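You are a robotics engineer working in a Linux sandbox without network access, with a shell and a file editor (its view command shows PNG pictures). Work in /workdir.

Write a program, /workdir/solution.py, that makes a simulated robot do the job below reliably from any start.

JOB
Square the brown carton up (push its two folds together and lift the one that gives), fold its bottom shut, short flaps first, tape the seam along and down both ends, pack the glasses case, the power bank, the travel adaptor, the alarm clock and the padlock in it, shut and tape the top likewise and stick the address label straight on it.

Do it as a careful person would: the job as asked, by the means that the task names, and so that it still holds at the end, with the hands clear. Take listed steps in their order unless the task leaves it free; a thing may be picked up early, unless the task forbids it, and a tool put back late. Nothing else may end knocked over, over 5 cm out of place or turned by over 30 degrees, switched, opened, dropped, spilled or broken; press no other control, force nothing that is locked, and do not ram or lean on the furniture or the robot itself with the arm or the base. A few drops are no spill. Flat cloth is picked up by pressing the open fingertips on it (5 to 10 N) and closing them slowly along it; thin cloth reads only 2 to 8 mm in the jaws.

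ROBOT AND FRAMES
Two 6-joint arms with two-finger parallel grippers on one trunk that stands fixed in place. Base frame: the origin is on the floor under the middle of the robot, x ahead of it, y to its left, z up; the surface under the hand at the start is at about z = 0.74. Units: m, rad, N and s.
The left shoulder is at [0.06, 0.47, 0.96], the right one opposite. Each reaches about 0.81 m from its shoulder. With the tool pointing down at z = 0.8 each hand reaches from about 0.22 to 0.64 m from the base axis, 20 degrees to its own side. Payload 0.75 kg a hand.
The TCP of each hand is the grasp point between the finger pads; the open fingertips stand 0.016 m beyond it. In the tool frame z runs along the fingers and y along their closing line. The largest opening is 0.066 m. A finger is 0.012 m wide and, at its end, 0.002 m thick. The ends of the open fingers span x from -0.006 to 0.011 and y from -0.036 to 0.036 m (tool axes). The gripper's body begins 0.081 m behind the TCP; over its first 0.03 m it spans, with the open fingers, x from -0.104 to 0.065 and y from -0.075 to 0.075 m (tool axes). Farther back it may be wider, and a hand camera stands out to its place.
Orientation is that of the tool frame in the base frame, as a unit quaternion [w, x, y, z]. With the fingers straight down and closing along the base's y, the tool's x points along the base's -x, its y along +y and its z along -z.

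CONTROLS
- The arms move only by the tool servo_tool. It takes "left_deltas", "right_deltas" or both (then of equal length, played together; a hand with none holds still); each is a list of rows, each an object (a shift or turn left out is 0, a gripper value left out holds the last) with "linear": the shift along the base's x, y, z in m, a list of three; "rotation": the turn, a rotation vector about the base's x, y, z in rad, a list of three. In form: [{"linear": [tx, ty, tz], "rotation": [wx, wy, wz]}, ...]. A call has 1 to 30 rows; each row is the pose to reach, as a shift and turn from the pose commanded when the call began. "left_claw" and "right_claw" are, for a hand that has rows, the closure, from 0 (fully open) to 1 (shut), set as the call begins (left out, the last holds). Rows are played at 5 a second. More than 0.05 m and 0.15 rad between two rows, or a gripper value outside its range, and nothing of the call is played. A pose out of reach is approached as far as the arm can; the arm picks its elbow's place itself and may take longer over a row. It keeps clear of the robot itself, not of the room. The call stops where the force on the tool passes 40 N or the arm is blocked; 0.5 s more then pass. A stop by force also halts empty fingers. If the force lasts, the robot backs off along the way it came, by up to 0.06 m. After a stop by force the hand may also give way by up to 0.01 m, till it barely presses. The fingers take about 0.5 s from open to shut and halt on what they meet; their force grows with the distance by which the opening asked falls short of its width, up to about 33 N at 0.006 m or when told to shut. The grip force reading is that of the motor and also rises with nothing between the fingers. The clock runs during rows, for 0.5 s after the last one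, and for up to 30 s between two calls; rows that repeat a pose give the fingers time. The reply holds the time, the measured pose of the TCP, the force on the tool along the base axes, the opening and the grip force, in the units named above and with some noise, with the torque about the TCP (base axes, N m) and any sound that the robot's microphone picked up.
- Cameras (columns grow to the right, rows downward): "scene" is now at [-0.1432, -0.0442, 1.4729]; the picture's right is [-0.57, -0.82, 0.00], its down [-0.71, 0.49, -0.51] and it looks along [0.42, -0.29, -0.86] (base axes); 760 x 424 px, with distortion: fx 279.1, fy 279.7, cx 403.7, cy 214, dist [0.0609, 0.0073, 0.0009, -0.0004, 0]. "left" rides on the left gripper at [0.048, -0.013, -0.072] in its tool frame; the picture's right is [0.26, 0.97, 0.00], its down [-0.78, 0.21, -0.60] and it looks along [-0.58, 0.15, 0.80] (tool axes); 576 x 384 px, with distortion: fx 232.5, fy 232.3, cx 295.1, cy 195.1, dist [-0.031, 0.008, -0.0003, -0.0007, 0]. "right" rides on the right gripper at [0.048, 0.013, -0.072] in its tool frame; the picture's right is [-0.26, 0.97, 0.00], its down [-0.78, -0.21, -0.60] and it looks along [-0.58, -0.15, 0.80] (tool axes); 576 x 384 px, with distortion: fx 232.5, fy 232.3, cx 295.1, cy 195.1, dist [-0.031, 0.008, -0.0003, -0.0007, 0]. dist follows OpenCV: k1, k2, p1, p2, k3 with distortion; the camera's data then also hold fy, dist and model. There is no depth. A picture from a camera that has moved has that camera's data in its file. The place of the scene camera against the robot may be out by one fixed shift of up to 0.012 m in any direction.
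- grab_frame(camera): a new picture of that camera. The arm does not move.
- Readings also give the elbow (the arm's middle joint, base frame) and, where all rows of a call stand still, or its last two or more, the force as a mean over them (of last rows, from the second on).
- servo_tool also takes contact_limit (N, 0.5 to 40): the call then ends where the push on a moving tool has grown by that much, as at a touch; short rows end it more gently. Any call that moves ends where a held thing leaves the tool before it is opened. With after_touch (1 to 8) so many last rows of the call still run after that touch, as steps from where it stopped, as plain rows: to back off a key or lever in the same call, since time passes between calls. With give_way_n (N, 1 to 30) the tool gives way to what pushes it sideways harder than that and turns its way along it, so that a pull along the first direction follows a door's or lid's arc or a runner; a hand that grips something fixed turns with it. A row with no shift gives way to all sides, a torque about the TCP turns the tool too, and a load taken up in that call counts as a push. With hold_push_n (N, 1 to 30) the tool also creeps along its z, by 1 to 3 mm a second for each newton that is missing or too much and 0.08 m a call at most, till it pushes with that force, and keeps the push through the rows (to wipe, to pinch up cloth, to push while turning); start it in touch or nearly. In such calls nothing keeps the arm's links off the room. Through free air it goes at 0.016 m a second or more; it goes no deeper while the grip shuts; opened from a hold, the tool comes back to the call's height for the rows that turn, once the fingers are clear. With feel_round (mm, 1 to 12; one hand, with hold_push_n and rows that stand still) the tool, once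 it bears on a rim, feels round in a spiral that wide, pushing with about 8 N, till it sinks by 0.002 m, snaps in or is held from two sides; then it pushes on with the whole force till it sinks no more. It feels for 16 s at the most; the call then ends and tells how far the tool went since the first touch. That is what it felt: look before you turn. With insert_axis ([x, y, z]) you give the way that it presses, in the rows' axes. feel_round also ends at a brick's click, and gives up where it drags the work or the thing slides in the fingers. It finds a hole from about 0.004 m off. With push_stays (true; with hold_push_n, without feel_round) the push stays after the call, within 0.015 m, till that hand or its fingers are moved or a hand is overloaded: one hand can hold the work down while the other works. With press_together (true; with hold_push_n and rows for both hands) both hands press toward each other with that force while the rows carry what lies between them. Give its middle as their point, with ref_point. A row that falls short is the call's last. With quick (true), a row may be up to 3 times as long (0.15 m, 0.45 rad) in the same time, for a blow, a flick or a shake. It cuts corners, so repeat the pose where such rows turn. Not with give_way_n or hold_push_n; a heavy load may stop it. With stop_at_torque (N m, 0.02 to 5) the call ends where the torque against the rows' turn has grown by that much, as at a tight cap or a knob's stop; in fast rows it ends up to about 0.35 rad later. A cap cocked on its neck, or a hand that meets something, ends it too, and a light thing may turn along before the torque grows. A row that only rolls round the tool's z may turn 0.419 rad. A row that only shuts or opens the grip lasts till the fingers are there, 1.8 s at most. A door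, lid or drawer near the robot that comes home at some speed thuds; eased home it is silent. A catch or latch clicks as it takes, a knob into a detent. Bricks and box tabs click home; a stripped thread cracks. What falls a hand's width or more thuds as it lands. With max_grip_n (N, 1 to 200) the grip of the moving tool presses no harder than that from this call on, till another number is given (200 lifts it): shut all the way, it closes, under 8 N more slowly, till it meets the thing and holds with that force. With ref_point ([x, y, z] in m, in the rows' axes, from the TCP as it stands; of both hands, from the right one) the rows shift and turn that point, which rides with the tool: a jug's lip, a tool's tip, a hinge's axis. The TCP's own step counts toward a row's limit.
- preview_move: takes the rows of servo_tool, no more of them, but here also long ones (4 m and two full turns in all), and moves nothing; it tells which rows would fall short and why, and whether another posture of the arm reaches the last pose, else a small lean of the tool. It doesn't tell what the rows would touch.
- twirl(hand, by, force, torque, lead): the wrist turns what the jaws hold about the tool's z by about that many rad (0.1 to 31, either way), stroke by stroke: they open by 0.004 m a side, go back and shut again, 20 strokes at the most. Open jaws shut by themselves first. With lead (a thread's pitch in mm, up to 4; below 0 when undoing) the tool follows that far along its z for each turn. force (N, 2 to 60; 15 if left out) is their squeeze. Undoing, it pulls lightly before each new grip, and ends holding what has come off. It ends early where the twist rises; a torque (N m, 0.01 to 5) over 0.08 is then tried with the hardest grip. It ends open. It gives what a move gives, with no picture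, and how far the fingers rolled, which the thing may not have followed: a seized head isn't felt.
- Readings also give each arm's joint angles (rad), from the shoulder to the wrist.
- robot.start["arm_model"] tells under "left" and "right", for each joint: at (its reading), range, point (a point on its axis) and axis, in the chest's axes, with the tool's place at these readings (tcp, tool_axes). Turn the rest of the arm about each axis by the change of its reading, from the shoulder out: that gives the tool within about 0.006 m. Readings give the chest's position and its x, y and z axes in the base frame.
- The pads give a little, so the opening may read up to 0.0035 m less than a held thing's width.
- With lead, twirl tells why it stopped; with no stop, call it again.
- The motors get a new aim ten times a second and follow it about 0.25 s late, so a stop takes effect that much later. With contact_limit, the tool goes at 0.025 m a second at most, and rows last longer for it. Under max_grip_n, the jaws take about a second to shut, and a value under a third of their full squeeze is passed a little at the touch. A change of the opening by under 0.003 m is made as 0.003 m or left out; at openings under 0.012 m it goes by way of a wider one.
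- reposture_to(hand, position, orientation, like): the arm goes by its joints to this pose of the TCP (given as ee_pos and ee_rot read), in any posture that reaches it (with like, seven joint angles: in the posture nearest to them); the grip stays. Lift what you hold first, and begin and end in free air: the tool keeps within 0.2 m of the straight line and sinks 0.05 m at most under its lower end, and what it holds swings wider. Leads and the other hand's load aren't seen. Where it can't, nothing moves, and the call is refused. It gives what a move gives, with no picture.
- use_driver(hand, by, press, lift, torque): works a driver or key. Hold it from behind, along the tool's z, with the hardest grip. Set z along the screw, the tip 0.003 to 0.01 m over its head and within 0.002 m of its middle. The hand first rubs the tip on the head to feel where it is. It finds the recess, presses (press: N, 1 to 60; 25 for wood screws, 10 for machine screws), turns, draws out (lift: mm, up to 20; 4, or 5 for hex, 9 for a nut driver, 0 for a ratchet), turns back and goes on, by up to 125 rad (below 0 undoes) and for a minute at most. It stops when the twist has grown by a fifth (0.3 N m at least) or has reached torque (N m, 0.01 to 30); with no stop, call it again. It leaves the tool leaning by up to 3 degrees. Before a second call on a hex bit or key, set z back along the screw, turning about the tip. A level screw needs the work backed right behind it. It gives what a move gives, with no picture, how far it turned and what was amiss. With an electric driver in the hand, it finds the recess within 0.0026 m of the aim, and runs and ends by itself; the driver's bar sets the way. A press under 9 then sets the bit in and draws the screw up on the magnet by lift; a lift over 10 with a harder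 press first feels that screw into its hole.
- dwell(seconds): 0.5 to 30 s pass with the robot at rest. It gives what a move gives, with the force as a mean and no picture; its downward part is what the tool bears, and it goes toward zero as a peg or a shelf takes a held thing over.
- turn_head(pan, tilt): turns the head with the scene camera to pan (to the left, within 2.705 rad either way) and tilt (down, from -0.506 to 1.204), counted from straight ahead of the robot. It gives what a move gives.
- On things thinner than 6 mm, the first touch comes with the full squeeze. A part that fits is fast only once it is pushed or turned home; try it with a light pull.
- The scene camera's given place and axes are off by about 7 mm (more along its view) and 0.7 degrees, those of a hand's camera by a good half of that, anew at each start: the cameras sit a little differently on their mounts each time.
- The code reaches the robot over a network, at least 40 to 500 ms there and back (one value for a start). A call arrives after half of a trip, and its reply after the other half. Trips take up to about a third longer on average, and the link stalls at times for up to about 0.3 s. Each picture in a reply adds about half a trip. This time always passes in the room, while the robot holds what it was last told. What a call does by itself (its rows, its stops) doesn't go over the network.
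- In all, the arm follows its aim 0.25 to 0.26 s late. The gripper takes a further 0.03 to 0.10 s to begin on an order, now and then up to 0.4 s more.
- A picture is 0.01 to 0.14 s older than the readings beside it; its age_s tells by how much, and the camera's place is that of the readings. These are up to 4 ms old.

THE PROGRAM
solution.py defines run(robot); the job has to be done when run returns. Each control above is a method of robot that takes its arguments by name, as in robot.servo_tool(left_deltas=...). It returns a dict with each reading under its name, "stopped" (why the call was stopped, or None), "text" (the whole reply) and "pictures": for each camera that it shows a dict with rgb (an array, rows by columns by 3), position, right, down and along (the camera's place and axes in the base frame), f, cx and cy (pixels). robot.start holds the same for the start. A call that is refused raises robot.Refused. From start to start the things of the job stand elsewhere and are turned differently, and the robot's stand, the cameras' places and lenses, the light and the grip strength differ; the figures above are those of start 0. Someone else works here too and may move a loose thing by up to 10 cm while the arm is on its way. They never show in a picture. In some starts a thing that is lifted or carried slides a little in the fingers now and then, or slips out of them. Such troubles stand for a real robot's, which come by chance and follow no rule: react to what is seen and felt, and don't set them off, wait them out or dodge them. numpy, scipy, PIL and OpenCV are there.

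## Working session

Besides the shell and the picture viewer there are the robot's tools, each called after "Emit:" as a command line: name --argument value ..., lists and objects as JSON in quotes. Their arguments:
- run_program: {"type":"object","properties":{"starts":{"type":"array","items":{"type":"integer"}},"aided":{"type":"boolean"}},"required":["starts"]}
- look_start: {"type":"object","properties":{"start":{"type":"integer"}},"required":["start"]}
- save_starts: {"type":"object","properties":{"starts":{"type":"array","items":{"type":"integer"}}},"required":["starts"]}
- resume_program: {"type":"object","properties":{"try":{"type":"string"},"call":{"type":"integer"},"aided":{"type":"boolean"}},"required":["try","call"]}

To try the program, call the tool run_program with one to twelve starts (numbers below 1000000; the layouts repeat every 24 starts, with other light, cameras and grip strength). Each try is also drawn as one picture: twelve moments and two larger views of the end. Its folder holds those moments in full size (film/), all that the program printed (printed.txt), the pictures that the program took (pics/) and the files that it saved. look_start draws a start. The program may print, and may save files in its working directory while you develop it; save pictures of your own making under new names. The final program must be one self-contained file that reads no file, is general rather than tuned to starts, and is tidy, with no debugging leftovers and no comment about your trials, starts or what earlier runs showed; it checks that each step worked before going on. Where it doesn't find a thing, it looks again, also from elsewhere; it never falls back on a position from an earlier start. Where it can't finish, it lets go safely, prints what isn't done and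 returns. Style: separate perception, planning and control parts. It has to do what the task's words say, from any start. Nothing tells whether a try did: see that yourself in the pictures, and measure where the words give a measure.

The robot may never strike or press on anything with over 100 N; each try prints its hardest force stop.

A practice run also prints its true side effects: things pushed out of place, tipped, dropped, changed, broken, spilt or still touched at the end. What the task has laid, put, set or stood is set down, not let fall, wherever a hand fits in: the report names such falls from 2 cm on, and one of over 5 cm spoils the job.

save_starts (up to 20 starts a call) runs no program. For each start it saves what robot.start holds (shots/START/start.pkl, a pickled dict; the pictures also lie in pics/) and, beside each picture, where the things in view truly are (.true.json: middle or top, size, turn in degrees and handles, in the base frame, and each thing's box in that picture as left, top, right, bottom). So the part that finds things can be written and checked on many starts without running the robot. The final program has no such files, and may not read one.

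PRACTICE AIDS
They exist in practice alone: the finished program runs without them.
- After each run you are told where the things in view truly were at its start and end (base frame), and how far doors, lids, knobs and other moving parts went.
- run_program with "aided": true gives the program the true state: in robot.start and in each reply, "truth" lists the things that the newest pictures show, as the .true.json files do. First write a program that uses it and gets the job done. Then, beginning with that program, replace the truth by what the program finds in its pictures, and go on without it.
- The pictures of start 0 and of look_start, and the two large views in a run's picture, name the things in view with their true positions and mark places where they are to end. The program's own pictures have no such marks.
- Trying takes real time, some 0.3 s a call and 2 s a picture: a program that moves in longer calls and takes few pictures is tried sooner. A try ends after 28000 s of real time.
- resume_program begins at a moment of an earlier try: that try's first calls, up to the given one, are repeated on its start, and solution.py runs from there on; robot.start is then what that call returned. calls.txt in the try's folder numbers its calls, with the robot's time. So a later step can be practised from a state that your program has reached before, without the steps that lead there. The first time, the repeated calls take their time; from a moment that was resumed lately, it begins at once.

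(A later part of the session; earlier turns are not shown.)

```bash
cd /workdir; wc -l src/*; cat solution.py; cat dev/core.py
```

```text
    24 src/00_head.py
   134 src/10_geometry.py
   121 src/20_arm.py
    94 src/25_things.py
   244 src/30_camera.py
    61 src/32_calibration.py
   161 src/34_finding.py
    82 src/40_route.py
   205 src/42_motions.py
   162 src/44_sites.py
   109 src/46_moving_items.py
   225 src/50_control.py
    96 src/55_bench.py
   181 src/60_job.py
   131 src/62_erecting.py
   143 src/64_shutting.py
   128 src/66_taping.py
    66 src/68_packing.py
  2367 total
import sys; sys.path.insert(0,'/workdir/dev')
from core import *
def fold(j): j.attempt(j.fold_flaps,LOW_TOP,'shut top',tries=1)
def tape(j): j.attempt(j.tape_shut,LOW_TOP,'tape top',tries=1)
def run(robot): steps(robot,Packing,[fold,watch('scene'),tape,fin],(109,707))
"dev access to the src parts, with logging and resume"
import glob,os,sys,pickle,time
import numpy as np
np.set_printoptions(precision=4,suppress=True,linewidth=160)
for _f in sorted(glob.glob('/workdir/src/*.py')): exec(compile(open(_f).read(),_f,'exec'))
exec(compile(open('/workdir/dev/hooks.py').read(),'/workdir/dev/hooks.py','exec'))
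```

```bash
cd /workdir; cat src/42_*.py src/44_*.py
```

```text
# ======================================================================== planning: the hands' poses
#
# These poses are given in the carton's frame: x (W) points away from the robot, y (U) to the left along the seam.
# `end` is +1 for the left short side and -1 for the right; `side` is +1 for the far long side and -1 for the near.

END_OF = {'left': 1, 'right': -1}

# the tube's shear, the push that brings its folds together, and the push down on the fold that rises
SQUARING = ((2, 18, 0), (8, 18, 0), (14, 15, 1), (25, 10, 1.5), (45, 6, 2), (60, 6, 4), (75, 6, 7), (90, 4, 4),
            (105, 5, 6), (116, 3, 7))
# the carton's turn about U and the height of its middle, to stand it up and to turn it over
STANDING_UP = ((0, 0.86), (25, 0.905), (50, 0.925), (75, 0.912), (90, 0.897), (90, 0.883))
TURNING_OVER = ((0, 0.897), (20, 0.928), (45, 0.938), (70, 0.932), (100, 0.905), (130, 0.888), (155, 0.865),
                (180, 0.83), (180, 0.805), (180, 0.785))
# The roller's u and height over the top, the gun's tilt, and its push along U and up: at the places where the tape is
# pressed on, one after the other, and on the ways through the air that lead to the first place of each face.
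TAPE_PLACES = np.array([(-0.1405, -0.03, 50, 5, 0), (-0.1405, -0.005, 47, 5, 0.5)]
                       + [(u, 0.012, np.interp(u, (-0.115, -0.09, 0.02, 0.06, 0.115), (3, -6, -12, -18, -34)), 1.2, -4.5)
                          for u in np.clip(np.linspace(-0.118, 0.118, 12), -0.115, 0.115)]
                       + [(0.1405, -0.006, -63, -6.5, 0), (0.1405, -0.025, -63, -6.5, 0)])
TAPE_LEADS = {0: ((-0.16, 0.035, 35, 0, 0), (-0.16, -0.03, 50, 0, 0), (-0.146, -0.03, 50, 0, 0)),
              2: ((-0.145, 0, 40, 0, 1), (-0.141, 0.021, 25, 0, 0), (-0.116, 0.021, 6, 0.5, 0)),
              14: ((0.124, 0.02, -45, 0, 0), (0.148, 0.017, -58, 0, 0), (0.148, -0.006, -63, 0, 0))}
# each item's lane (far or near) and u in the carton, the end that the hand's camera faces, and the hand's tilt
PLACES = {'glasses case': (-1, -0.043, -1, 0), 'power bank': (1, -0.068, -1, 8), 'travel adaptor': (1, 0.012, 1, 0),
          'alarm clock': (-1, 0.066, 1, 9), 'padlock': (1, 0.066, 1, 9)}
# the fingertips' place along the label, their height and their pitch as they lay it down, far end first
LAYING = ((-0.03, 0.125, 18), (-0.025, 0.08, 18), (-0.032, 0.055, 24), (-0.041, 0.03, 32), (-0.053, 0.006, 42))
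LABEL_SPOT = Frame(-0.047, 0, -90)             # on the near flap, along the seam
GUN_GRIP = vec(-0.037, -0.017, -0.007)         # where the TCP lies in the gun's frame
GUN_LEAN, GUN_DROOP = 44, 50                   # the hand's lean toward the handle as it takes the gun, and once it hangs


def on_flat_carton(side, frame, gap=0.0):
    """An open hand pressed on the flat carton, leaning toward its shoulder."""
    point = vec(-0.04, 0.06, 0.75 + gap) if side == 'left' else vec(-0.02, -0.17, 0.752 + gap)
    return tip_at(point, tool(heading(frame.world(point) - SHOULDER[side]) - frame.yaw, 45 if side == 'left' else 70))


def at_low_fold(back=0.0):
    """The left fingertips on the table against the flat carton's left fold."""
    return tip_at(vec(-0.02, 0.1255 + back, TABLE_Z + 0.002), tool(-68, 51, -90))


LEFT_ASIDE = shifted(at_low_fold(0.08), 0.02 * Z)


def at_rising_fold(shear, back=0.0):
    """The right fingers overhanging the fold that rises."""
    point = vec(0, -0.1215 - 0.1965 * cos(shear) - back, 0.737 + 0.1965 * sin(shear))
    return tip_at(point, tool(90, np.interp(shear, (20, 70, 90, 130), (85, 120, 112, 95))), vec(-0.006, 0, 0.016))


def raising_fold(shear):
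    """Past square the left hand's rail holds the wall back, so that the tube's foot slides to the right."""
    return at_rising_fold(shear, 0.12 * np.tan(rad(max(shear - 88, 0))))


def beside_lying(shear, end, gap=0.0):
    return shifted(standing_up(0, 0.84, end, gap), -0.125 / np.tan(rad(shear)) * Y)


def standing_up(angle, z, end, gap=0.0):
    """An open hand on a short wall of the tube, which has been turned up by an angle."""
    T = turn(Y, angle)
    return tip_at(z * Z + T @ vec(0, end * (HALF_U + gap), 0.025), T @ tool(-90 * end, 0, 90 * (end > 0)))


def turning_over(angle, z, end, gap=0.0):
    """An open hand on a short wall; it comes from above before the turn and after it."""
    pitch = np.interp(angle, (0, 45, 120, 180), (-22, 0, 0, 25))
    return tip_at(vec(0, end * (HALF_U + BOARD / 2 + gap), z), turn(Y, 180 - angle) @ tool(-90 * end, pitch))


def beside_standing(top, end, gap=0.0):
    """An open hand on a short wall of the standing carton. The pads grip only with their end or their +x edge."""
    depth, R = (0.02, tool(-90, 0)) if end > 0 else (0.032, turn(Y, -45) @ tool(90, 32, 180))
    return tip_at(vec(0, end * (HALF_U + BOARD / 2 + gap), top - depth), R)


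def flap_axes(outward, angle):
    """The directions along a flap that is folded in by an angle, and out of its outer face."""
    return cos(angle) * Z - sin(angle) * outward, cos(angle) * outward + sin(angle) * Z


def on_short_flap(end, angle, top, gap=0.0):
    along, out = flap_axes(end * Y, angle)
    point = vec(0, end * HALF_U, top - 1.5 * BOARD) + 0.06 * along + (0.005 + gap) * out
    return tip_at(point, tool(-90 * end, np.interp(angle, (100, 125), (29 if end > 0 else 42, 53))))


def fork(top, height, u=0.0):
    """The open right hand over the gap between the short flaps, with a fingertip for each."""
    return tip_at(vec(-0.005, u, top - BOARD + height), tool(0, 76))


def on_long_flap(side, angle, top, radius, u, gap):
    along, out = flap_axes(side * X, angle)
    return vec(side * HALF_W, u, top - BOARD / 2) + radius * along + gap * out


def pinching(side, angle, top, u=0.103):
    """The left hand's hold on a long flap's left corner."""
    return tip_at(on_long_flap(side, angle, top, 0.08, u, 0), turn(Y, -side * angle) @ tool(-90, 12))


def pressing_near_flap(angle, top, gap=0.0):
    return tip_at(on_long_flap(-1, angle, top, 0.06, -0.02, 0.005 + gap), tool(0, 60))


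def straddling(angle, top, gap=0.0):
    """The open left hand's far finger on the far flap; at 90 degrees it has a finger on each side of the seam."""
    point = on_long_flap(1, angle, top, np.interp(angle, (40, 90), (0.075, 0.066)), 0.052, 0.005 + gap)
    return tip_at(point - 0.0335 * X, tool(-90, 20))


def anchoring(top, gap=0.0):
    """The left hand on the far left corner, out of the gun's way."""
    return tip_at(vec(0.088, 0.112, top + 0.002 + gap), tool(-116, 18))


def grasping(yaw, pitch, lean=0, back=0.0):
    """A hold on an item, in the item's frame; the jaws close across its length if yaw is 0 or 180."""
    R = turn(Z, yaw) @ turn(X, lean) @ tool(0, pitch)
    point, _ = tip_at((TABLE_Z + 0.003 + 0.02 * abs(sin(lean))) * Z, R, vec(0.0037, 0, 0.016 * sin(pitch)))
    return point * (0, 0, 1) - (0.0037 * R[:, 0]) * (1, 1, 0) + back * unit(Z - R[:, 2]), R


def stowing(name):
    """The right hand's way from over the open carton down to an item's place; it leans to keep off the flaps."""
    lane, u, end, tilt = PLACES[name]
    R = turn(Y, -15 * lane) @ turn(X, tilt * end) @ tool(-90 * end, 90)
    entry = vec(0.024 * lane, end * (0.02 + 0.09 * sin(tilt)), FLOOR)
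    point = vec(0.046 * lane, u, FLOOR + 0.028 + ITEMS[name].length / 4 * sin(tilt)) - 0.0037 * R[:, 0]
    return [(entry + 0.245 * Z, R), (entry + 0.08 * Z, R), (point + 0.045 * Z, R), (point, R)]


def gun_in_hand(lean):
    """The hand's axes in the gun's frame."""
    return tool(0, 90 - lean, 180)


def at_gun(lean=GUN_LEAN, back=0.0):
    """The hold on the gun that lies on the table, in its frame."""
    R = gun_in_hand(lean)
    return GUN_GRIP + GUN_Z * Z + back * unit(1.5 * Z - R[:, 2]), R


def taping(u, height, tilt, top, lean=GUN_DROOP):
    """The pose that puts the gun's roller over the seam's line."""
    ahead = sin(tilt) * Y - cos(tilt) * Z
    gun = np.column_stack([ahead, np.cross(-X, ahead), -X])
    return vec(0, u, top + height) + gun @ (GUN_GRIP - ROLLER), gun @ gun_in_hand(lean)


def taping_way(top):
    return [taping(*step[:3], top) for number, place in enumerate(TAPE_PLACES) for step in (*TAPE_LEADS.get(number, ()), place)]


def tape_lead(number):
    """The steps that bring the roller from high over the seam to a place where a strip begins."""
    u, _, tilt, _, _ = TAPE_PLACES[number]
    face = max(first for first in TAPE_LEADS if first <= number)
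    over = np.clip(u, -0.11, 0.11), 0.05, np.clip(tilt, -30, 15), 0, 0
    return [over, *([(u, 0.021, tilt, 0, 0)] if face == 2 else TAPE_LEADS[face])]


def tape_cut(number):
    """The steps that tip the blade into the tape and draw the gun away, after the last place of a strip."""
    u, height, tilt, _, _ = TAPE_PLACES[number]
    out, tilt = (0.175 * np.sign(u) if height < 0 else u), np.clip(tilt, -30, 35)
    return [(out, height + 0.02 * (height > 0), tilt, 0, 0), (out, 0.06, tilt, 0, 0), (np.clip(u, -0.1, 0), 0.1, 0, 0, 0)]


def on_label(skew, w, z, pitch, back=0.0):
    """The left hand's pinch on the label's near end, in the label's frame, with the fingers askew by an angle."""
    R = turn(Y, pitch) @ tool(skew, 0, -90)
    return tip_at(vec(w + 0.006 * sin(skew), -0.04 * sin(skew), z) - back * turn(Z, skew) @ X, R)


def peeling(skew):
    """The way to the label's end that stands over the feeder, and up with it."""
    return [on_label(skew, -0.047, LABEL_Z + z, 18, back) for z, back in ((0.03, 0.045), (0.003, 0.035), (0, 0), (0.13, 0))]


def laying(skew):
    return LABEL_SPOT.poses(on_label(skew, w, LOW_TOP + z, pitch) for w, z, pitch in LAYING)


def leaving_label(skew):
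    return [shifted(laying(skew)[-1], vec(0, back, up)) for back, up in ((0.03, 0), (0.045, 0.003), (0.07, 0.03))]


def dabbing(point, gap=0.0):
    """The shut right fingers on a point of the shut top."""
    return tip_at(vec(*point[:2], LOW_TOP + 0.002 + gap), tool(15, 62))


def gun_balls():
    """Balls that fill the held gun, in the tool frame."""
    balls = np.array([(0.04, 0.011, 0, 0.053), (0.105, -0.03, 0, 0.028), (0.135, -0.04, 0, 0.02), (-0.02, -0.017, 0, 0.022),
                      (-0.06, -0.017, 0, 0.02), (-0.1, -0.017, 0, 0.02), (-0.135, -0.017, 0, 0.02)])
    return np.c_[(balls[:, :3] - GUN_GRIP) @ gun_in_hand(GUN_DROOP), balls[:, 3]]


# ======================================================================== planning: where the carton is worked on

class Stage:
    """What one stage of the work needs: the hands' motions, and room and table for the carton, in its frame."""

    def __init__(self, motions, body, feet):
        self.motions = [(side, *stacked(filled_in(poses, 0.04, 0.16))) for side, poses in motions]
        self.body, self.feet = body, np.array([(w, u, TABLE_Z) for w, u in feet])

    def __add__(self, other):
        both = Stage([], np.r_[self.body, other.body], np.r_[self.feet, other.feet][:, :2])
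        both.motions = self.motions + other.motions
        return both

    def rate(self, sites, table, blocks, floor=-0.5):
        """For sites (x, y, yaw), how well the stage can be done there: 1 is amply, 0 barely."""
        R, origin = about(2, rad(sites[:, 2])), np.c_[sites[:, :2], np.zeros(len(sites))]
        feet = origin[:, None] + self.feet @ R.swapaxes(1, 2)
        score = -Block(BASE, table[:2], table[2:4], (0, 2)).distance(feet).max(1) / 0.02
        live = score > floor
        body = origin[live, None] + self.body @ R[live].swapaxes(1, 2)
        score[live] = np.minimum(score[live], np.min([block.distance(body).min(1) for block in blocks], 0) / 0.02)
        for clear in (False, True):
            for side, p, axes in self.motions:
                live = score > floor
                room, paths = best_postures(side, origin[live, None] + p @ R[live].swapaxes(1, 2), R[live, None] @ axes)
                rating = clearance(side, paths, hand_balls(), blocks).min(1) / 0.015 if clear else room / 0.15
                score[live] = np.minimum(score[live], rating)
        return score

    def swept(self, site):
        """Balls (x, y, z, radius) that the carton and the arms pass through at a site."""
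        balls = [np.c_[site.world(self.body), np.full(len(self.body), 0.015)]]
        for side, p, axes in self.motions:
            centres, radii = arm_balls(side, best_postures(side, site.world(p), site.R @ axes)[1], hand_balls())
            balls.append(np.c_[centres.reshape(-1, 3), np.tile(radii, len(centres))])
        return np.concatenate(balls)


def slab(w, u, z, step=0.03):
    """Points that fill a level rectangle."""
    ws, us = (np.linspace(low, high, int((high - low) / step) + 2) for low, high in (w, u))
    return np.array([(a, b, z) for a in ws for b in us])


FOOTPRINT = slab((-0.102, 0.102), (-0.129, 0.129), TABLE_Z + 0.01)
FLAT_PRINT = slab((-0.148, 0.148), (-0.32, 0.13), TABLE_Z + 0.01)
STANDING_FEET = ((-0.06, -0.12), (-0.06, 0.12))


def squaring_stage():
    rising = [at_rising_fold(2, 0.02)] + [raising_fold(shear) for shear, _, _ in SQUARING] + [at_rising_fold(140, 0.06)]
    motions = [('left', [shifted(at_low_fold(0.02), 0.04 * Z), at_low_fold(), LEFT_ASIDE]), ('right', rising)]
    motions += [(side, [shifted(standing_up(*step, end), -0.06 * Y) for step in ((0, 0.84),) + STANDING_UP[:2]])
                for side, end in END_OF.items()]
    return Stage(motions, FLAT_PRINT, ((-0.06, -0.32), (-0.06, 0.14)))


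def standing_up_stage():
    return Stage([(side, [standing_up(*step, end) for step in STANDING_UP] + [standing_up(*STANDING_UP[-1], end, 0.03)])
                  for side, end in END_OF.items()], FOOTPRINT, STANDING_FEET)


def closing_stage(top):
    motions = [(side, [on_short_flap(end, 0, top, 0.03)] + [on_short_flap(end, angle, top) for angle in (0, 60, most)])
               for side, end, most in (('left', 1, 100), ('right', -1, 118))]
    motions += [('left', [pinching(side, 0, top, 0.15)] + [pinching(side, angle, top) for angle in (0, 40, 78)])
                for side in (1, -1)]
    return Stage(motions + [('right', [fork(top, 0.1), fork(top, 0)])], FOOTPRINT, ((-0.07, -0.11), (-0.07, 0.11)))


def taping_stage(top):
    return Stage([('right', taping_way(top) + [taping(0.165, -0.037, -35, top)]), ('left', [anchoring(top)]),
                  ('right', [pressing_near_flap(40, top, 0.04), pressing_near_flap(90, top)]),
                  ('left', [shifted(straddling(37, top, 0.02), 0.06 * Y), straddling(37, top), straddling(90, top)])],
                 FOOTPRINT, ((-0.09, 0), (-0.03, 0.06)) if top == HIGH_TOP else ((-0.05, -0.02), (-0.04, 0.06)))


def gun_stage():
    return Stage([('right', [at_gun(back=0.08), at_gun(), at_gun(GUN_DROOP)])], slab((-0.15, 0.16), (-0.06, 0.06), GUN_Z), ())


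def turning_stage():
    return Stage([(side, [turning_over(*TURNING_OVER[0], end, 0.03)] + [turning_over(*step, end) for step in TURNING_OVER])
                  for side, end in END_OF.items()], FOOTPRINT, STANDING_FEET)


def packing_stage():
    return Stage([('right', stowing(name)) for name in ITEMS], FOOTPRINT, STANDING_FEET)


class LabellingStage(Stage):
    """The left hand comes to the label as far askew as it needs to, and the carton has to keep out of its way."""

    def __init__(self, label):
        options = {skew: best_postures('left', *stacked(filled_in(label.poses(peeling(skew))))) for skew in range(0, -45, -5)}
        self.skew = max(options, key=lambda skew: min(options[skew][0], 0.2) + skew / 400)
        self.at_feeder = arm_balls('left', options[self.skew][1], hand_balls(MAX_OPENING / 2))
        dabs = [dabbing(LABEL_SPOT.at(w, u, 0), gap) for w, u, gap in ((0.06, 0.03, 0.05), (0.06, 0.03, 0), (-0.06, -0.03, 0))]
        motions = [(side, [beside_standing(LOW_TOP, end, gap) for gap in (0.035, 0)]) for side, end in END_OF.items()]
        super().__init__(motions + [('left', laying(self.skew) + leaving_label(self.skew)), ('right', dabs)],
                         FOOTPRINT, STANDING_FEET)

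    def rate(self, sites, table, blocks, floor=-0.5):
        score, (centres, radii) = super().rate(sites, table, blocks, floor), self.at_feeder
        for number in np.flatnonzero(score > floor):
            carton = Block(Frame(*sites[number]), (-0.102, 0.102), (-0.129, 0.129), (0, LOW_TOP))
            score[number] = min(score[number], (carton.distance(centres) - radii).min() / 0.01)
        return score


SITES = np.stack(np.meshgrid(np.arange(0.3, 0.58, 0.01), np.arange(-0.42, -0.05, 0.015), np.arange(-10, 55, 4)), -1)


def choose_site(stage, table, blocks, near):
    """The best site for a stage, also if the carton is a little off it; among ample ones, the nearest to a frame."""
    sites = SITES.reshape(-1, 3)
    for floor in (0.3, -0.5, -9):
        score = np.maximum(stage.rate(sites, table, blocks, floor), floor).reshape(SITES.shape[:-1])
        if score.max() > floor + 0.5:
            break
    merit = np.minimum(score, 1) + np.minimum(minimum_filter(score, 3), 0.7)
    return Frame(*sites[np.argmax(merit.ravel() - 2 * norm((sites - near.numbers) * (1, 1, 0.003), axis=1))])


def plan_sites(table, blocks, flat, label):
    """For each stage of the work, the stage and a site that is near to the neighbouring stage's."""
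    right_of_middle = Frame(0.42, -0.27, 25)
    plan = {}
    for name, stage, near in (('tape bottom', taping_stage(HIGH_TOP), right_of_middle),
                              ('shut bottom', closing_stage(HIGH_TOP), 'tape bottom'),
                              ('stand up', standing_up_stage(), 'shut bottom'), ('square', squaring_stage(), flat),
                              ('turn over', turning_stage(), 'tape bottom'),
                              ('pack', turning_stage() + packing_stage(), Frame(0.42, -0.3, 12)),
                              ('tape top', taping_stage(LOW_TOP), right_of_middle),
                              ('shut top', closing_stage(LOW_TOP), 'tape top'), ('label', LabellingStage(label), 'tape top')):
        plan[name] = stage, choose_site(stage, table, blocks, plan[near][1] if near in plan else near)
    return plan


def frames_between(a, b, count):
    ends = np.array([a.numbers, (b.x, b.y, a.yaw + wrap(b.yaw - a.yaw))])
    return [Frame(*values) for values in np.linspace(*ends, count)]


def plan_slide(start, goal, body, table, blocks):
    """Frames along which a carton with these body points slides past the blocks."""
    halfway = frames_between(start, goal, 3)[1]

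    def way(bend):
        middle = Frame(*(halfway.numbers + bend))
        return frames_between(start, middle, 4) + frames_between(middle, goal, 4)[1:]

    def merit(bend):
        points = np.array([frame.world(body) for frame in way(bend)[1:]])
        room = min(min(block.distance(points).min() for block in blocks), halfway.x + bend[0] - table[0] - 0.05)
        return min(room, 0.02) - 0.05 * norm(bend * (1, 1, 0.003))

    swing = wrap(goal.yaw - start.yaw) / 2
    return way(max(np.array(list(product((0, -0.025, -0.05), (0, -0.03, 0.03), (0, -swing, swing)))), key=merit))
```

```bash
cd /workdir; cat src/50_*.py src/55_*.py
```

```text
# ======================================================================== control

ROW_TIME = 0.2
FORCE_STEP = 2.5                       # most that a push changes from row to row
HOME = {'left': vec(-0.1, -0.5, 1.9, 0, 1.5, 0), 'right': vec(-0.1, -0.5, 1.9, 0, 1.5, 0)}
AWAY = vec(-0.9, -0.8, 2.15, 0, 1.45, 0)


class Stopped(Trouble):
    """A move ended early: the arm met something, or what it held left the fingers."""


class Arm:
    """One arm's state. Poses and postures here are true ones, not readings."""

    def __init__(self, side):
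        self.side = side
        self.offsets = np.zeros(6)     # true joint angles minus their readings
        self.mount = np.zeros(6)       # turn and shift of the hand camera on its mount
        self.push, self.pushing = ZERO, ZERO       # the force wanted, and how far it is built up
        self.push_point = FINGERTIP
        self.load = None               # mass, and its place in the tool frame
        self.held = np.zeros((0, 4))   # balls that fill what the hand holds
        self.taken = None              # the name of that thing, its frame on the table and the pose of the grasp
        self.direction = np.zeros(6)   # the way that each joint last moved

    def read(self, reply):
        self.reading = np.delete(reply[self.side + '_joint angles'], 2)
        self.read_position = vec(*reply[self.side + '_ee_pos'])
        self.opening = reply[self.side + '_opening']

    @property
    def pose(self):
        p, R = forward(self.side, self.reading + self.offsets)
        return p + self.read_position - forward(self.side, self.reading)[0], R

    @property
    def aim(self):
        return forward(self.side, self.posture)

    @property
    def balls(self):
        return np.r_[hand_balls(self.opening), self.held]

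    def command_for(self, q):
        """The joint command at which the soft joints settle on q, with the load and the push."""
        weight = own_weight(self.side, q)
        p, R = forward(self.side, q)
        loads = [(p + R @ self.push_point, self.pushing, 6)]
        if self.load:
            loads.append((p + R @ self.load[1], 9.81 * self.load[0] * Z, 6))
        friction = 0.00085 * vec(2, 5 + 1.3 * abs(weight[1]), 3 + 1.3 * abs(weight[2]), 3, 3, 3)
        return q - self.offsets - SAG * weight + GIVE * joint_torques(self.side, q, loads) + friction * self.direction

    def step_to(self, q):
        """Advance by one row; gives the pose to command."""
        self.direction = np.clip(self.direction + (q - self.posture) / 0.003, -1, 1)
        change = self.push - self.pushing
        self.pushing = self.pushing + change * min(1, FORCE_STEP / (norm(change) + 1e-9))
        self.posture = q
        return forward(self.side, self.command_for(q))

    def recalibrate(self, offsets, mount):
        self.posture = self.posture + offsets - self.offsets
        self.offsets, self.mount = offsets, mount

    def empty(self):
        self.held, self.taken, self.load, self.push_point = self.held[:0], None, None, FINGERTIP

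    def settle(self):
        """Take the present place for the aim, as after a stop."""
        self.push, self.pushing, self.direction = ZERO, ZERO, np.zeros(6)
        self.posture = self.reading + self.offsets
        self.commanded = forward(self.side, self.command_for(self.posture))


class Rig:
    """Moves the two arms and takes pictures."""

    def __init__(self, robot):
        self.robot = robot
        self.arms = {side: Arm(side) for side in SIDES}
        self.left, self.right = self.arms['left'], self.arms['right']
        self.blocks = {'table': Block(BASE, (0, 2), (-2, 2), (0, TABLE_Z))}
        self.scene_error = np.zeros(6)
        self.sounds = []
        for arm in self.arms.values():
            arm.read(robot.start)
            arm.settle()

    def call(self, control, **arguments):
        try:
            reply = getattr(self.robot, control)(**arguments)
        except self.robot.Refused as refusal:
            raise Trouble(f'{control} was refused: {refusal}') from refusal
        if 'left_ee_pos' in reply:
            for arm in self.arms.values():
                arm.read(reply)
        for line in reply['text'].splitlines():
            if line.startswith('heard:'):
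                self.sounds += line[len('heard:'):].replace(',', ' ').split()
        return reply

    def heard(self, sound):
        """How often this was heard since the last time of asking for it."""
        count = self.sounds.count(sound)
        self.sounds = [other for other in self.sounds if other != sound]
        return count

    def look(self, camera='scene'):
        picture = self.call('grab_frame', camera=camera)['pictures'][camera]
        if camera == 'scene':
            return View(picture).correct(self.scene_error)
        arm = self.arms[camera]
        return View(picture, arm).correct(arm.mount, arm.offsets)

    def wait(self, seconds):
        self.call('dwell', seconds=seconds)

    def reposture(self, side, q):
        """Go by the joints; this also makes the commanded pose known exactly."""
        arm = self.arms[side]
        p, R = forward(side, arm.command_for(q))
        x, y, z, w = Rotation.from_matrix(R).as_quat()
        reply = self.call('reposture_to', hand=side, position=p.tolist(), orientation=[w, x, y, z],
                          like=np.insert(arm.command_for(q), 2, 0).tolist())
        arm.posture, arm.commanded = q, (p, R)
        if reply['stopped']:
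            arm.settle()
            raise Stopped(reply['stopped'])

    def play(self, paths, claws=None, **options):
        """Play one posture a row for each side in paths, and more rows while a push builds up."""
        arms = [self.arms[side] for side in paths]
        ramp = max(norm(arm.push - arm.pushing) for arm in arms) / FORCE_STEP
        rows = [[arm.commanded for arm in arms]]
        for i in range(max(int(np.ceil(ramp - 1e-6)), *map(len, paths.values()))):
            steps = list(zip(rows[-1], [arm.step_to(path[min(i, len(path) - 1)]) for arm, path in zip(arms, paths.values())]))
            parts = max(int(separation(a, b, 0.048, 0.145)) + 1 for a, b in steps)
            rows += zip(*[between(a, b, np.arange(1, parts + 1) / parts) for a, b in steps])
        for first in range(1, len(rows), 30):
            arguments = {side + '_claw': float(closure) for side, closure in (claws or {}).items()}
            for arm, poses in zip(arms, zip(*rows[first:first + 30])):
                arguments[arm.side + '_deltas'] = [{'linear': (p - arm.commanded[0]).tolist(),
                                                    'rotation': rotvec_of(R @ arm.commanded[1].T).tolist()}
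                                                   for p, R in poses]
                arm.commanded = poses[-1]
            stopped = self.call('servo_tool', **arguments, **options)['stopped']
            if stopped:
                for arm in arms:
                    arm.settle()
                raise Stopped(stopped)

    def move(self, speed=0.15, turn_speed=0.55, claws=None, **goals):
        """Straight moves of one hand or both together, each through a pose or a list of poses."""
        ways = {side: [self.arms[side].aim] + (goal if isinstance(goal, list) else [goal])
                for side, goal in goals.items()}
        legs = max(map(len, ways.values())) - 1
        ways = {side: way + way[-1:] * (legs + 1 - len(way)) for side, way in ways.items()}
        times = np.cumsum([0] + [1e-4 + max(separation(*way[i:i + 2], speed, turn_speed) for way in ways.values())
                                 for i in range(legs)])
        rows = np.linspace(0, times[-1], int(times[-1] / ROW_TIME) + 2)[1:]
        progress = np.minimum(np.interp(rows, times, np.arange(legs + 1)), legs - 1e-9)
        paths = {}
        for side, way in ways.items():
            poses = [between(way[int(s)], way[int(s) + 1], [s % 1])[0] for s in progress]
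            paths[side] = follow(inverse(side, *stacked(poses)), self.arms[side].posture)
            if slack(np.r_[[self.arms[side].posture], paths[side]]) < -0.4:
                raise Trouble(f'the {side} arm cannot follow a move')
        self.play(paths, claws)

    def hold(self, rows=1, claws=None, sides=SIDES, **options):
        """Stand still for some rows, while a push changes or the jaws move."""
        self.play({side: [self.arms[side].posture] * rows for side in sides}, claws, **options)

    def grip(self, side, closure, rows=4, **options):
        self.hold(rows, {side: closure}, [side], **options)

    def press(self, rows=1, claws=None, **pushes):
        """Stand still while the hands come to push with these forces."""
        for side, push in pushes.items():
            self.arms[side].push = push
        self.hold(rows, claws, list(pushes))

    def back_off(self, side):
        """Draw the fingers back and up, as far as the arm allows."""
        p, R = self.arms[side].aim
        for way in (0.04 * Z - 0.04 * R[:, 2], 0.02 * Z - 0.03 * R[:, 2], 0.04 * Z):
            if slack(follow(inverse(side, *stacked(filled_in([(p, R), (p + way, R)]))), self.arms[side].posture)) > -0.1:
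                return self.move(0.08, **{side: (p + way, R)})

    def reaches(self, side, poses):
        return best_postures(side, *stacked(filled_in(poses)))[0] > 0.05

    def gap(self, side, ignore=()):
        """A function from postures to their clearance in the room as it is now."""
        other = self.arms[SIDES[side == 'left']]
        blocks = ROBOT_BODY + [block for name, block in self.blocks.items() if name not in ignore]
        balls = arm_balls(other.side, other.posture, other.balls)
        return lambda q: clearance(side, q, self.arms[side].balls, blocks, balls)

    def travel(self, side, goal, then=(), claw=None, pace=1.0, margin=0.025):
        """Go round everything to a posture, or to a pose in the posture that suits the poses after it."""
        arm = self.arms[side]
        if isinstance(goal, tuple):
            room, path = best_postures(side, *stacked(filled_in([goal, *then])), arm.posture)
            if room < -0.15:
                raise Trouble(f'the {side} arm does not reach')
            goal = path[0]
        if clearance(side, goal, arm.balls, [block for name, block in self.blocks.items() if name != 'carton']) < -0.008:
            raise Trouble(f'there is no room for the {side} hand')
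        route = plan_route(arm.posture, goal, self.gap(side), margin)
        rows = []
        for a, b in zip(route, route[1:]):
            p, R = forward(side, a + np.linspace(0, 1, 41)[:, None] * (b - a))
            steps = np.maximum(norm(np.diff(p, axis=0), axis=1) / 0.04,
                               norm(rotvec_of(R[1:] @ R[:-1].transpose(0, 2, 1)), axis=1) / 0.12)
            steps = np.cumsum(np.r_[0, np.maximum(steps, np.abs(b - a).max() / 40 / 0.2) / pace + 1e-6])
            marks = np.linspace(0, steps[-1], int(steps[-1]) + 2)[1:]
            rows += [a + f * (b - a) for f in np.interp(marks, steps, np.linspace(0, 1, 41))] + [b]
        self.play({side: rows[:-1]}, None if claw is None else {side: claw})
        if np.abs(arm.reading + arm.offsets - goal).max() > 0.4:
            self.reposture(side, goal)


# ======================================================================== what is known of the bench

class Bench:
    """Keeps track of the table and the things on it from pictures, and tells the rig what is in its way."""

    def __init__(self, rig):
        self.rig = rig
        self.tints = {}                # how each camera renders the table top
        self.table = None
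        self.places = {}               # the frames of the carton, the gun, the label and the items on the table

    def look(self, camera='scene'):
        view = self.rig.look(camera)
        if camera not in self.tints:
            self.tints[camera] = table_colour([view])
        view.table_colour = self.tints[camera]
        return view

    def note(self, name, frame, solids=None):
        """Record where a thing is; None if it has left the table. The carton's size comes from its solids."""
        if name == 'carton':
            corners = frame.local(np.concatenate(solids))
            blocks = {name: Block(frame, *np.c_[corners.min(0), corners.max(0)])}
        else:
            shape = {'gun': gun_blocks, 'label': lambda f: {'feeder': feeder_block(f)}}
            blocks = shape.get(name, lambda f: {name: item_block(name, f)})(frame or BASE)
        self.places[name] = frame
        self.rig.blocks.update(blocks)
        if frame is None:
            for key in blocks:
                del self.rig.blocks[key]

    def blocks(self, *without):
        return ROBOT_BODY + [block for name, block in self.rig.blocks.items() if name not in ('table', *without)]

    def fixed_blocks(self):
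        return self.blocks('carton', *ITEMS)

    def loose_blocks(self, without):
        return [block for name, block in self.rig.blocks.items() if name in ITEMS and name != without]

    def area(self, near=None, reach=0.14):
        """The part of the table that is searched: all in front of the card, or what lies round a frame."""
        whole = vec(self.table[0] + 0.005, 0.78, self.table[2] + 0.01, self.table[3] - 0.005)
        if near is None:
            return whole
        return np.clip(vec(near.x - reach, near.x + reach, near.y - reach, near.y + reach), whole[[0, 0, 2, 2]], whole[[1, 1, 3, 3]])

    def find(self, name, view, near=None):
        if name == 'gun':
            return find_gun(view, self.area(near, 0.3))
        if name == 'label':
            return find_label(view, LABEL_Z, self.area(near, 0.2))
        return find_item(view, name, self.area(near, 0.11 + ITEMS[name].length / 2))

    def survey(self, view):
        """Note everything in a picture of the bench as it is set out; gives the names of what it does not show."""
        found = {name: self.find(name, view) for name in ('gun', 'label', *ITEMS)}
        found['carton'] = find_flat_carton(view, self.table)
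        for name, frame in found.items():
            if frame:
                self.note(name, frame, lying_carton(frame, 2))
        card = found['label'] and find_card(view, self.table, found['label'])
        if card:
            self.rig.blocks['card'] = card
        return [name for name in found if name not in self.places]

    def calibrate(self, scene, hands):
        """Correct the arms and cameras by these pictures; whether the result agrees with them."""
        for side, views in hands.items():
            self.tints[side] = table_colour(views)
            for view in views:
                view.table_colour = self.tints[side]
        things = {name: (self.places[name], item_solid(name)[None], ITEM_LOOKS[name][0], is_dark) for name in ITEMS}
        things['label'] = self.places['label'], label_solid(LABEL_Z)[None], either(is_white, is_green), is_purple
        things['carton'] = self.places['carton'], np.array(lying_carton(BASE, 2)), is_board, is_dark
        calibration = Calibration(scene, hands, self.table, things)
        if calibration.solve() < 0.65:
            return False
        self.table, self.rig.scene_error = calibration.values['table'], calibration.values['scene']
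        for side in hands:
            self.rig.arms[side].recalibrate(calibration.values[side, 'offsets'], calibration.values[side, 'mount'])
        return True

    def fit_carton(self, shape, guess, spread, cameras=('scene',), **options):
        """Fit shape(frame, *rest) from a guess (x, y, yaw, *rest) and note it; gives frame, rest and share."""
        views = [self.look(camera) for camera in cameras]
        guesses = np.atleast_2d(guess)
        values, share = max((fit(views, lambda v: shape(Frame(*v[:3]), *v[3:]), guess, spread, is_board, **options)
                             for guess in guesses), key=lambda result: result[1])
        frame = Frame(*values[:3])
        if share > 0.3:
            self.note('carton', frame, shape(frame, *values[3:]))
        return frame, values[3:], share
```

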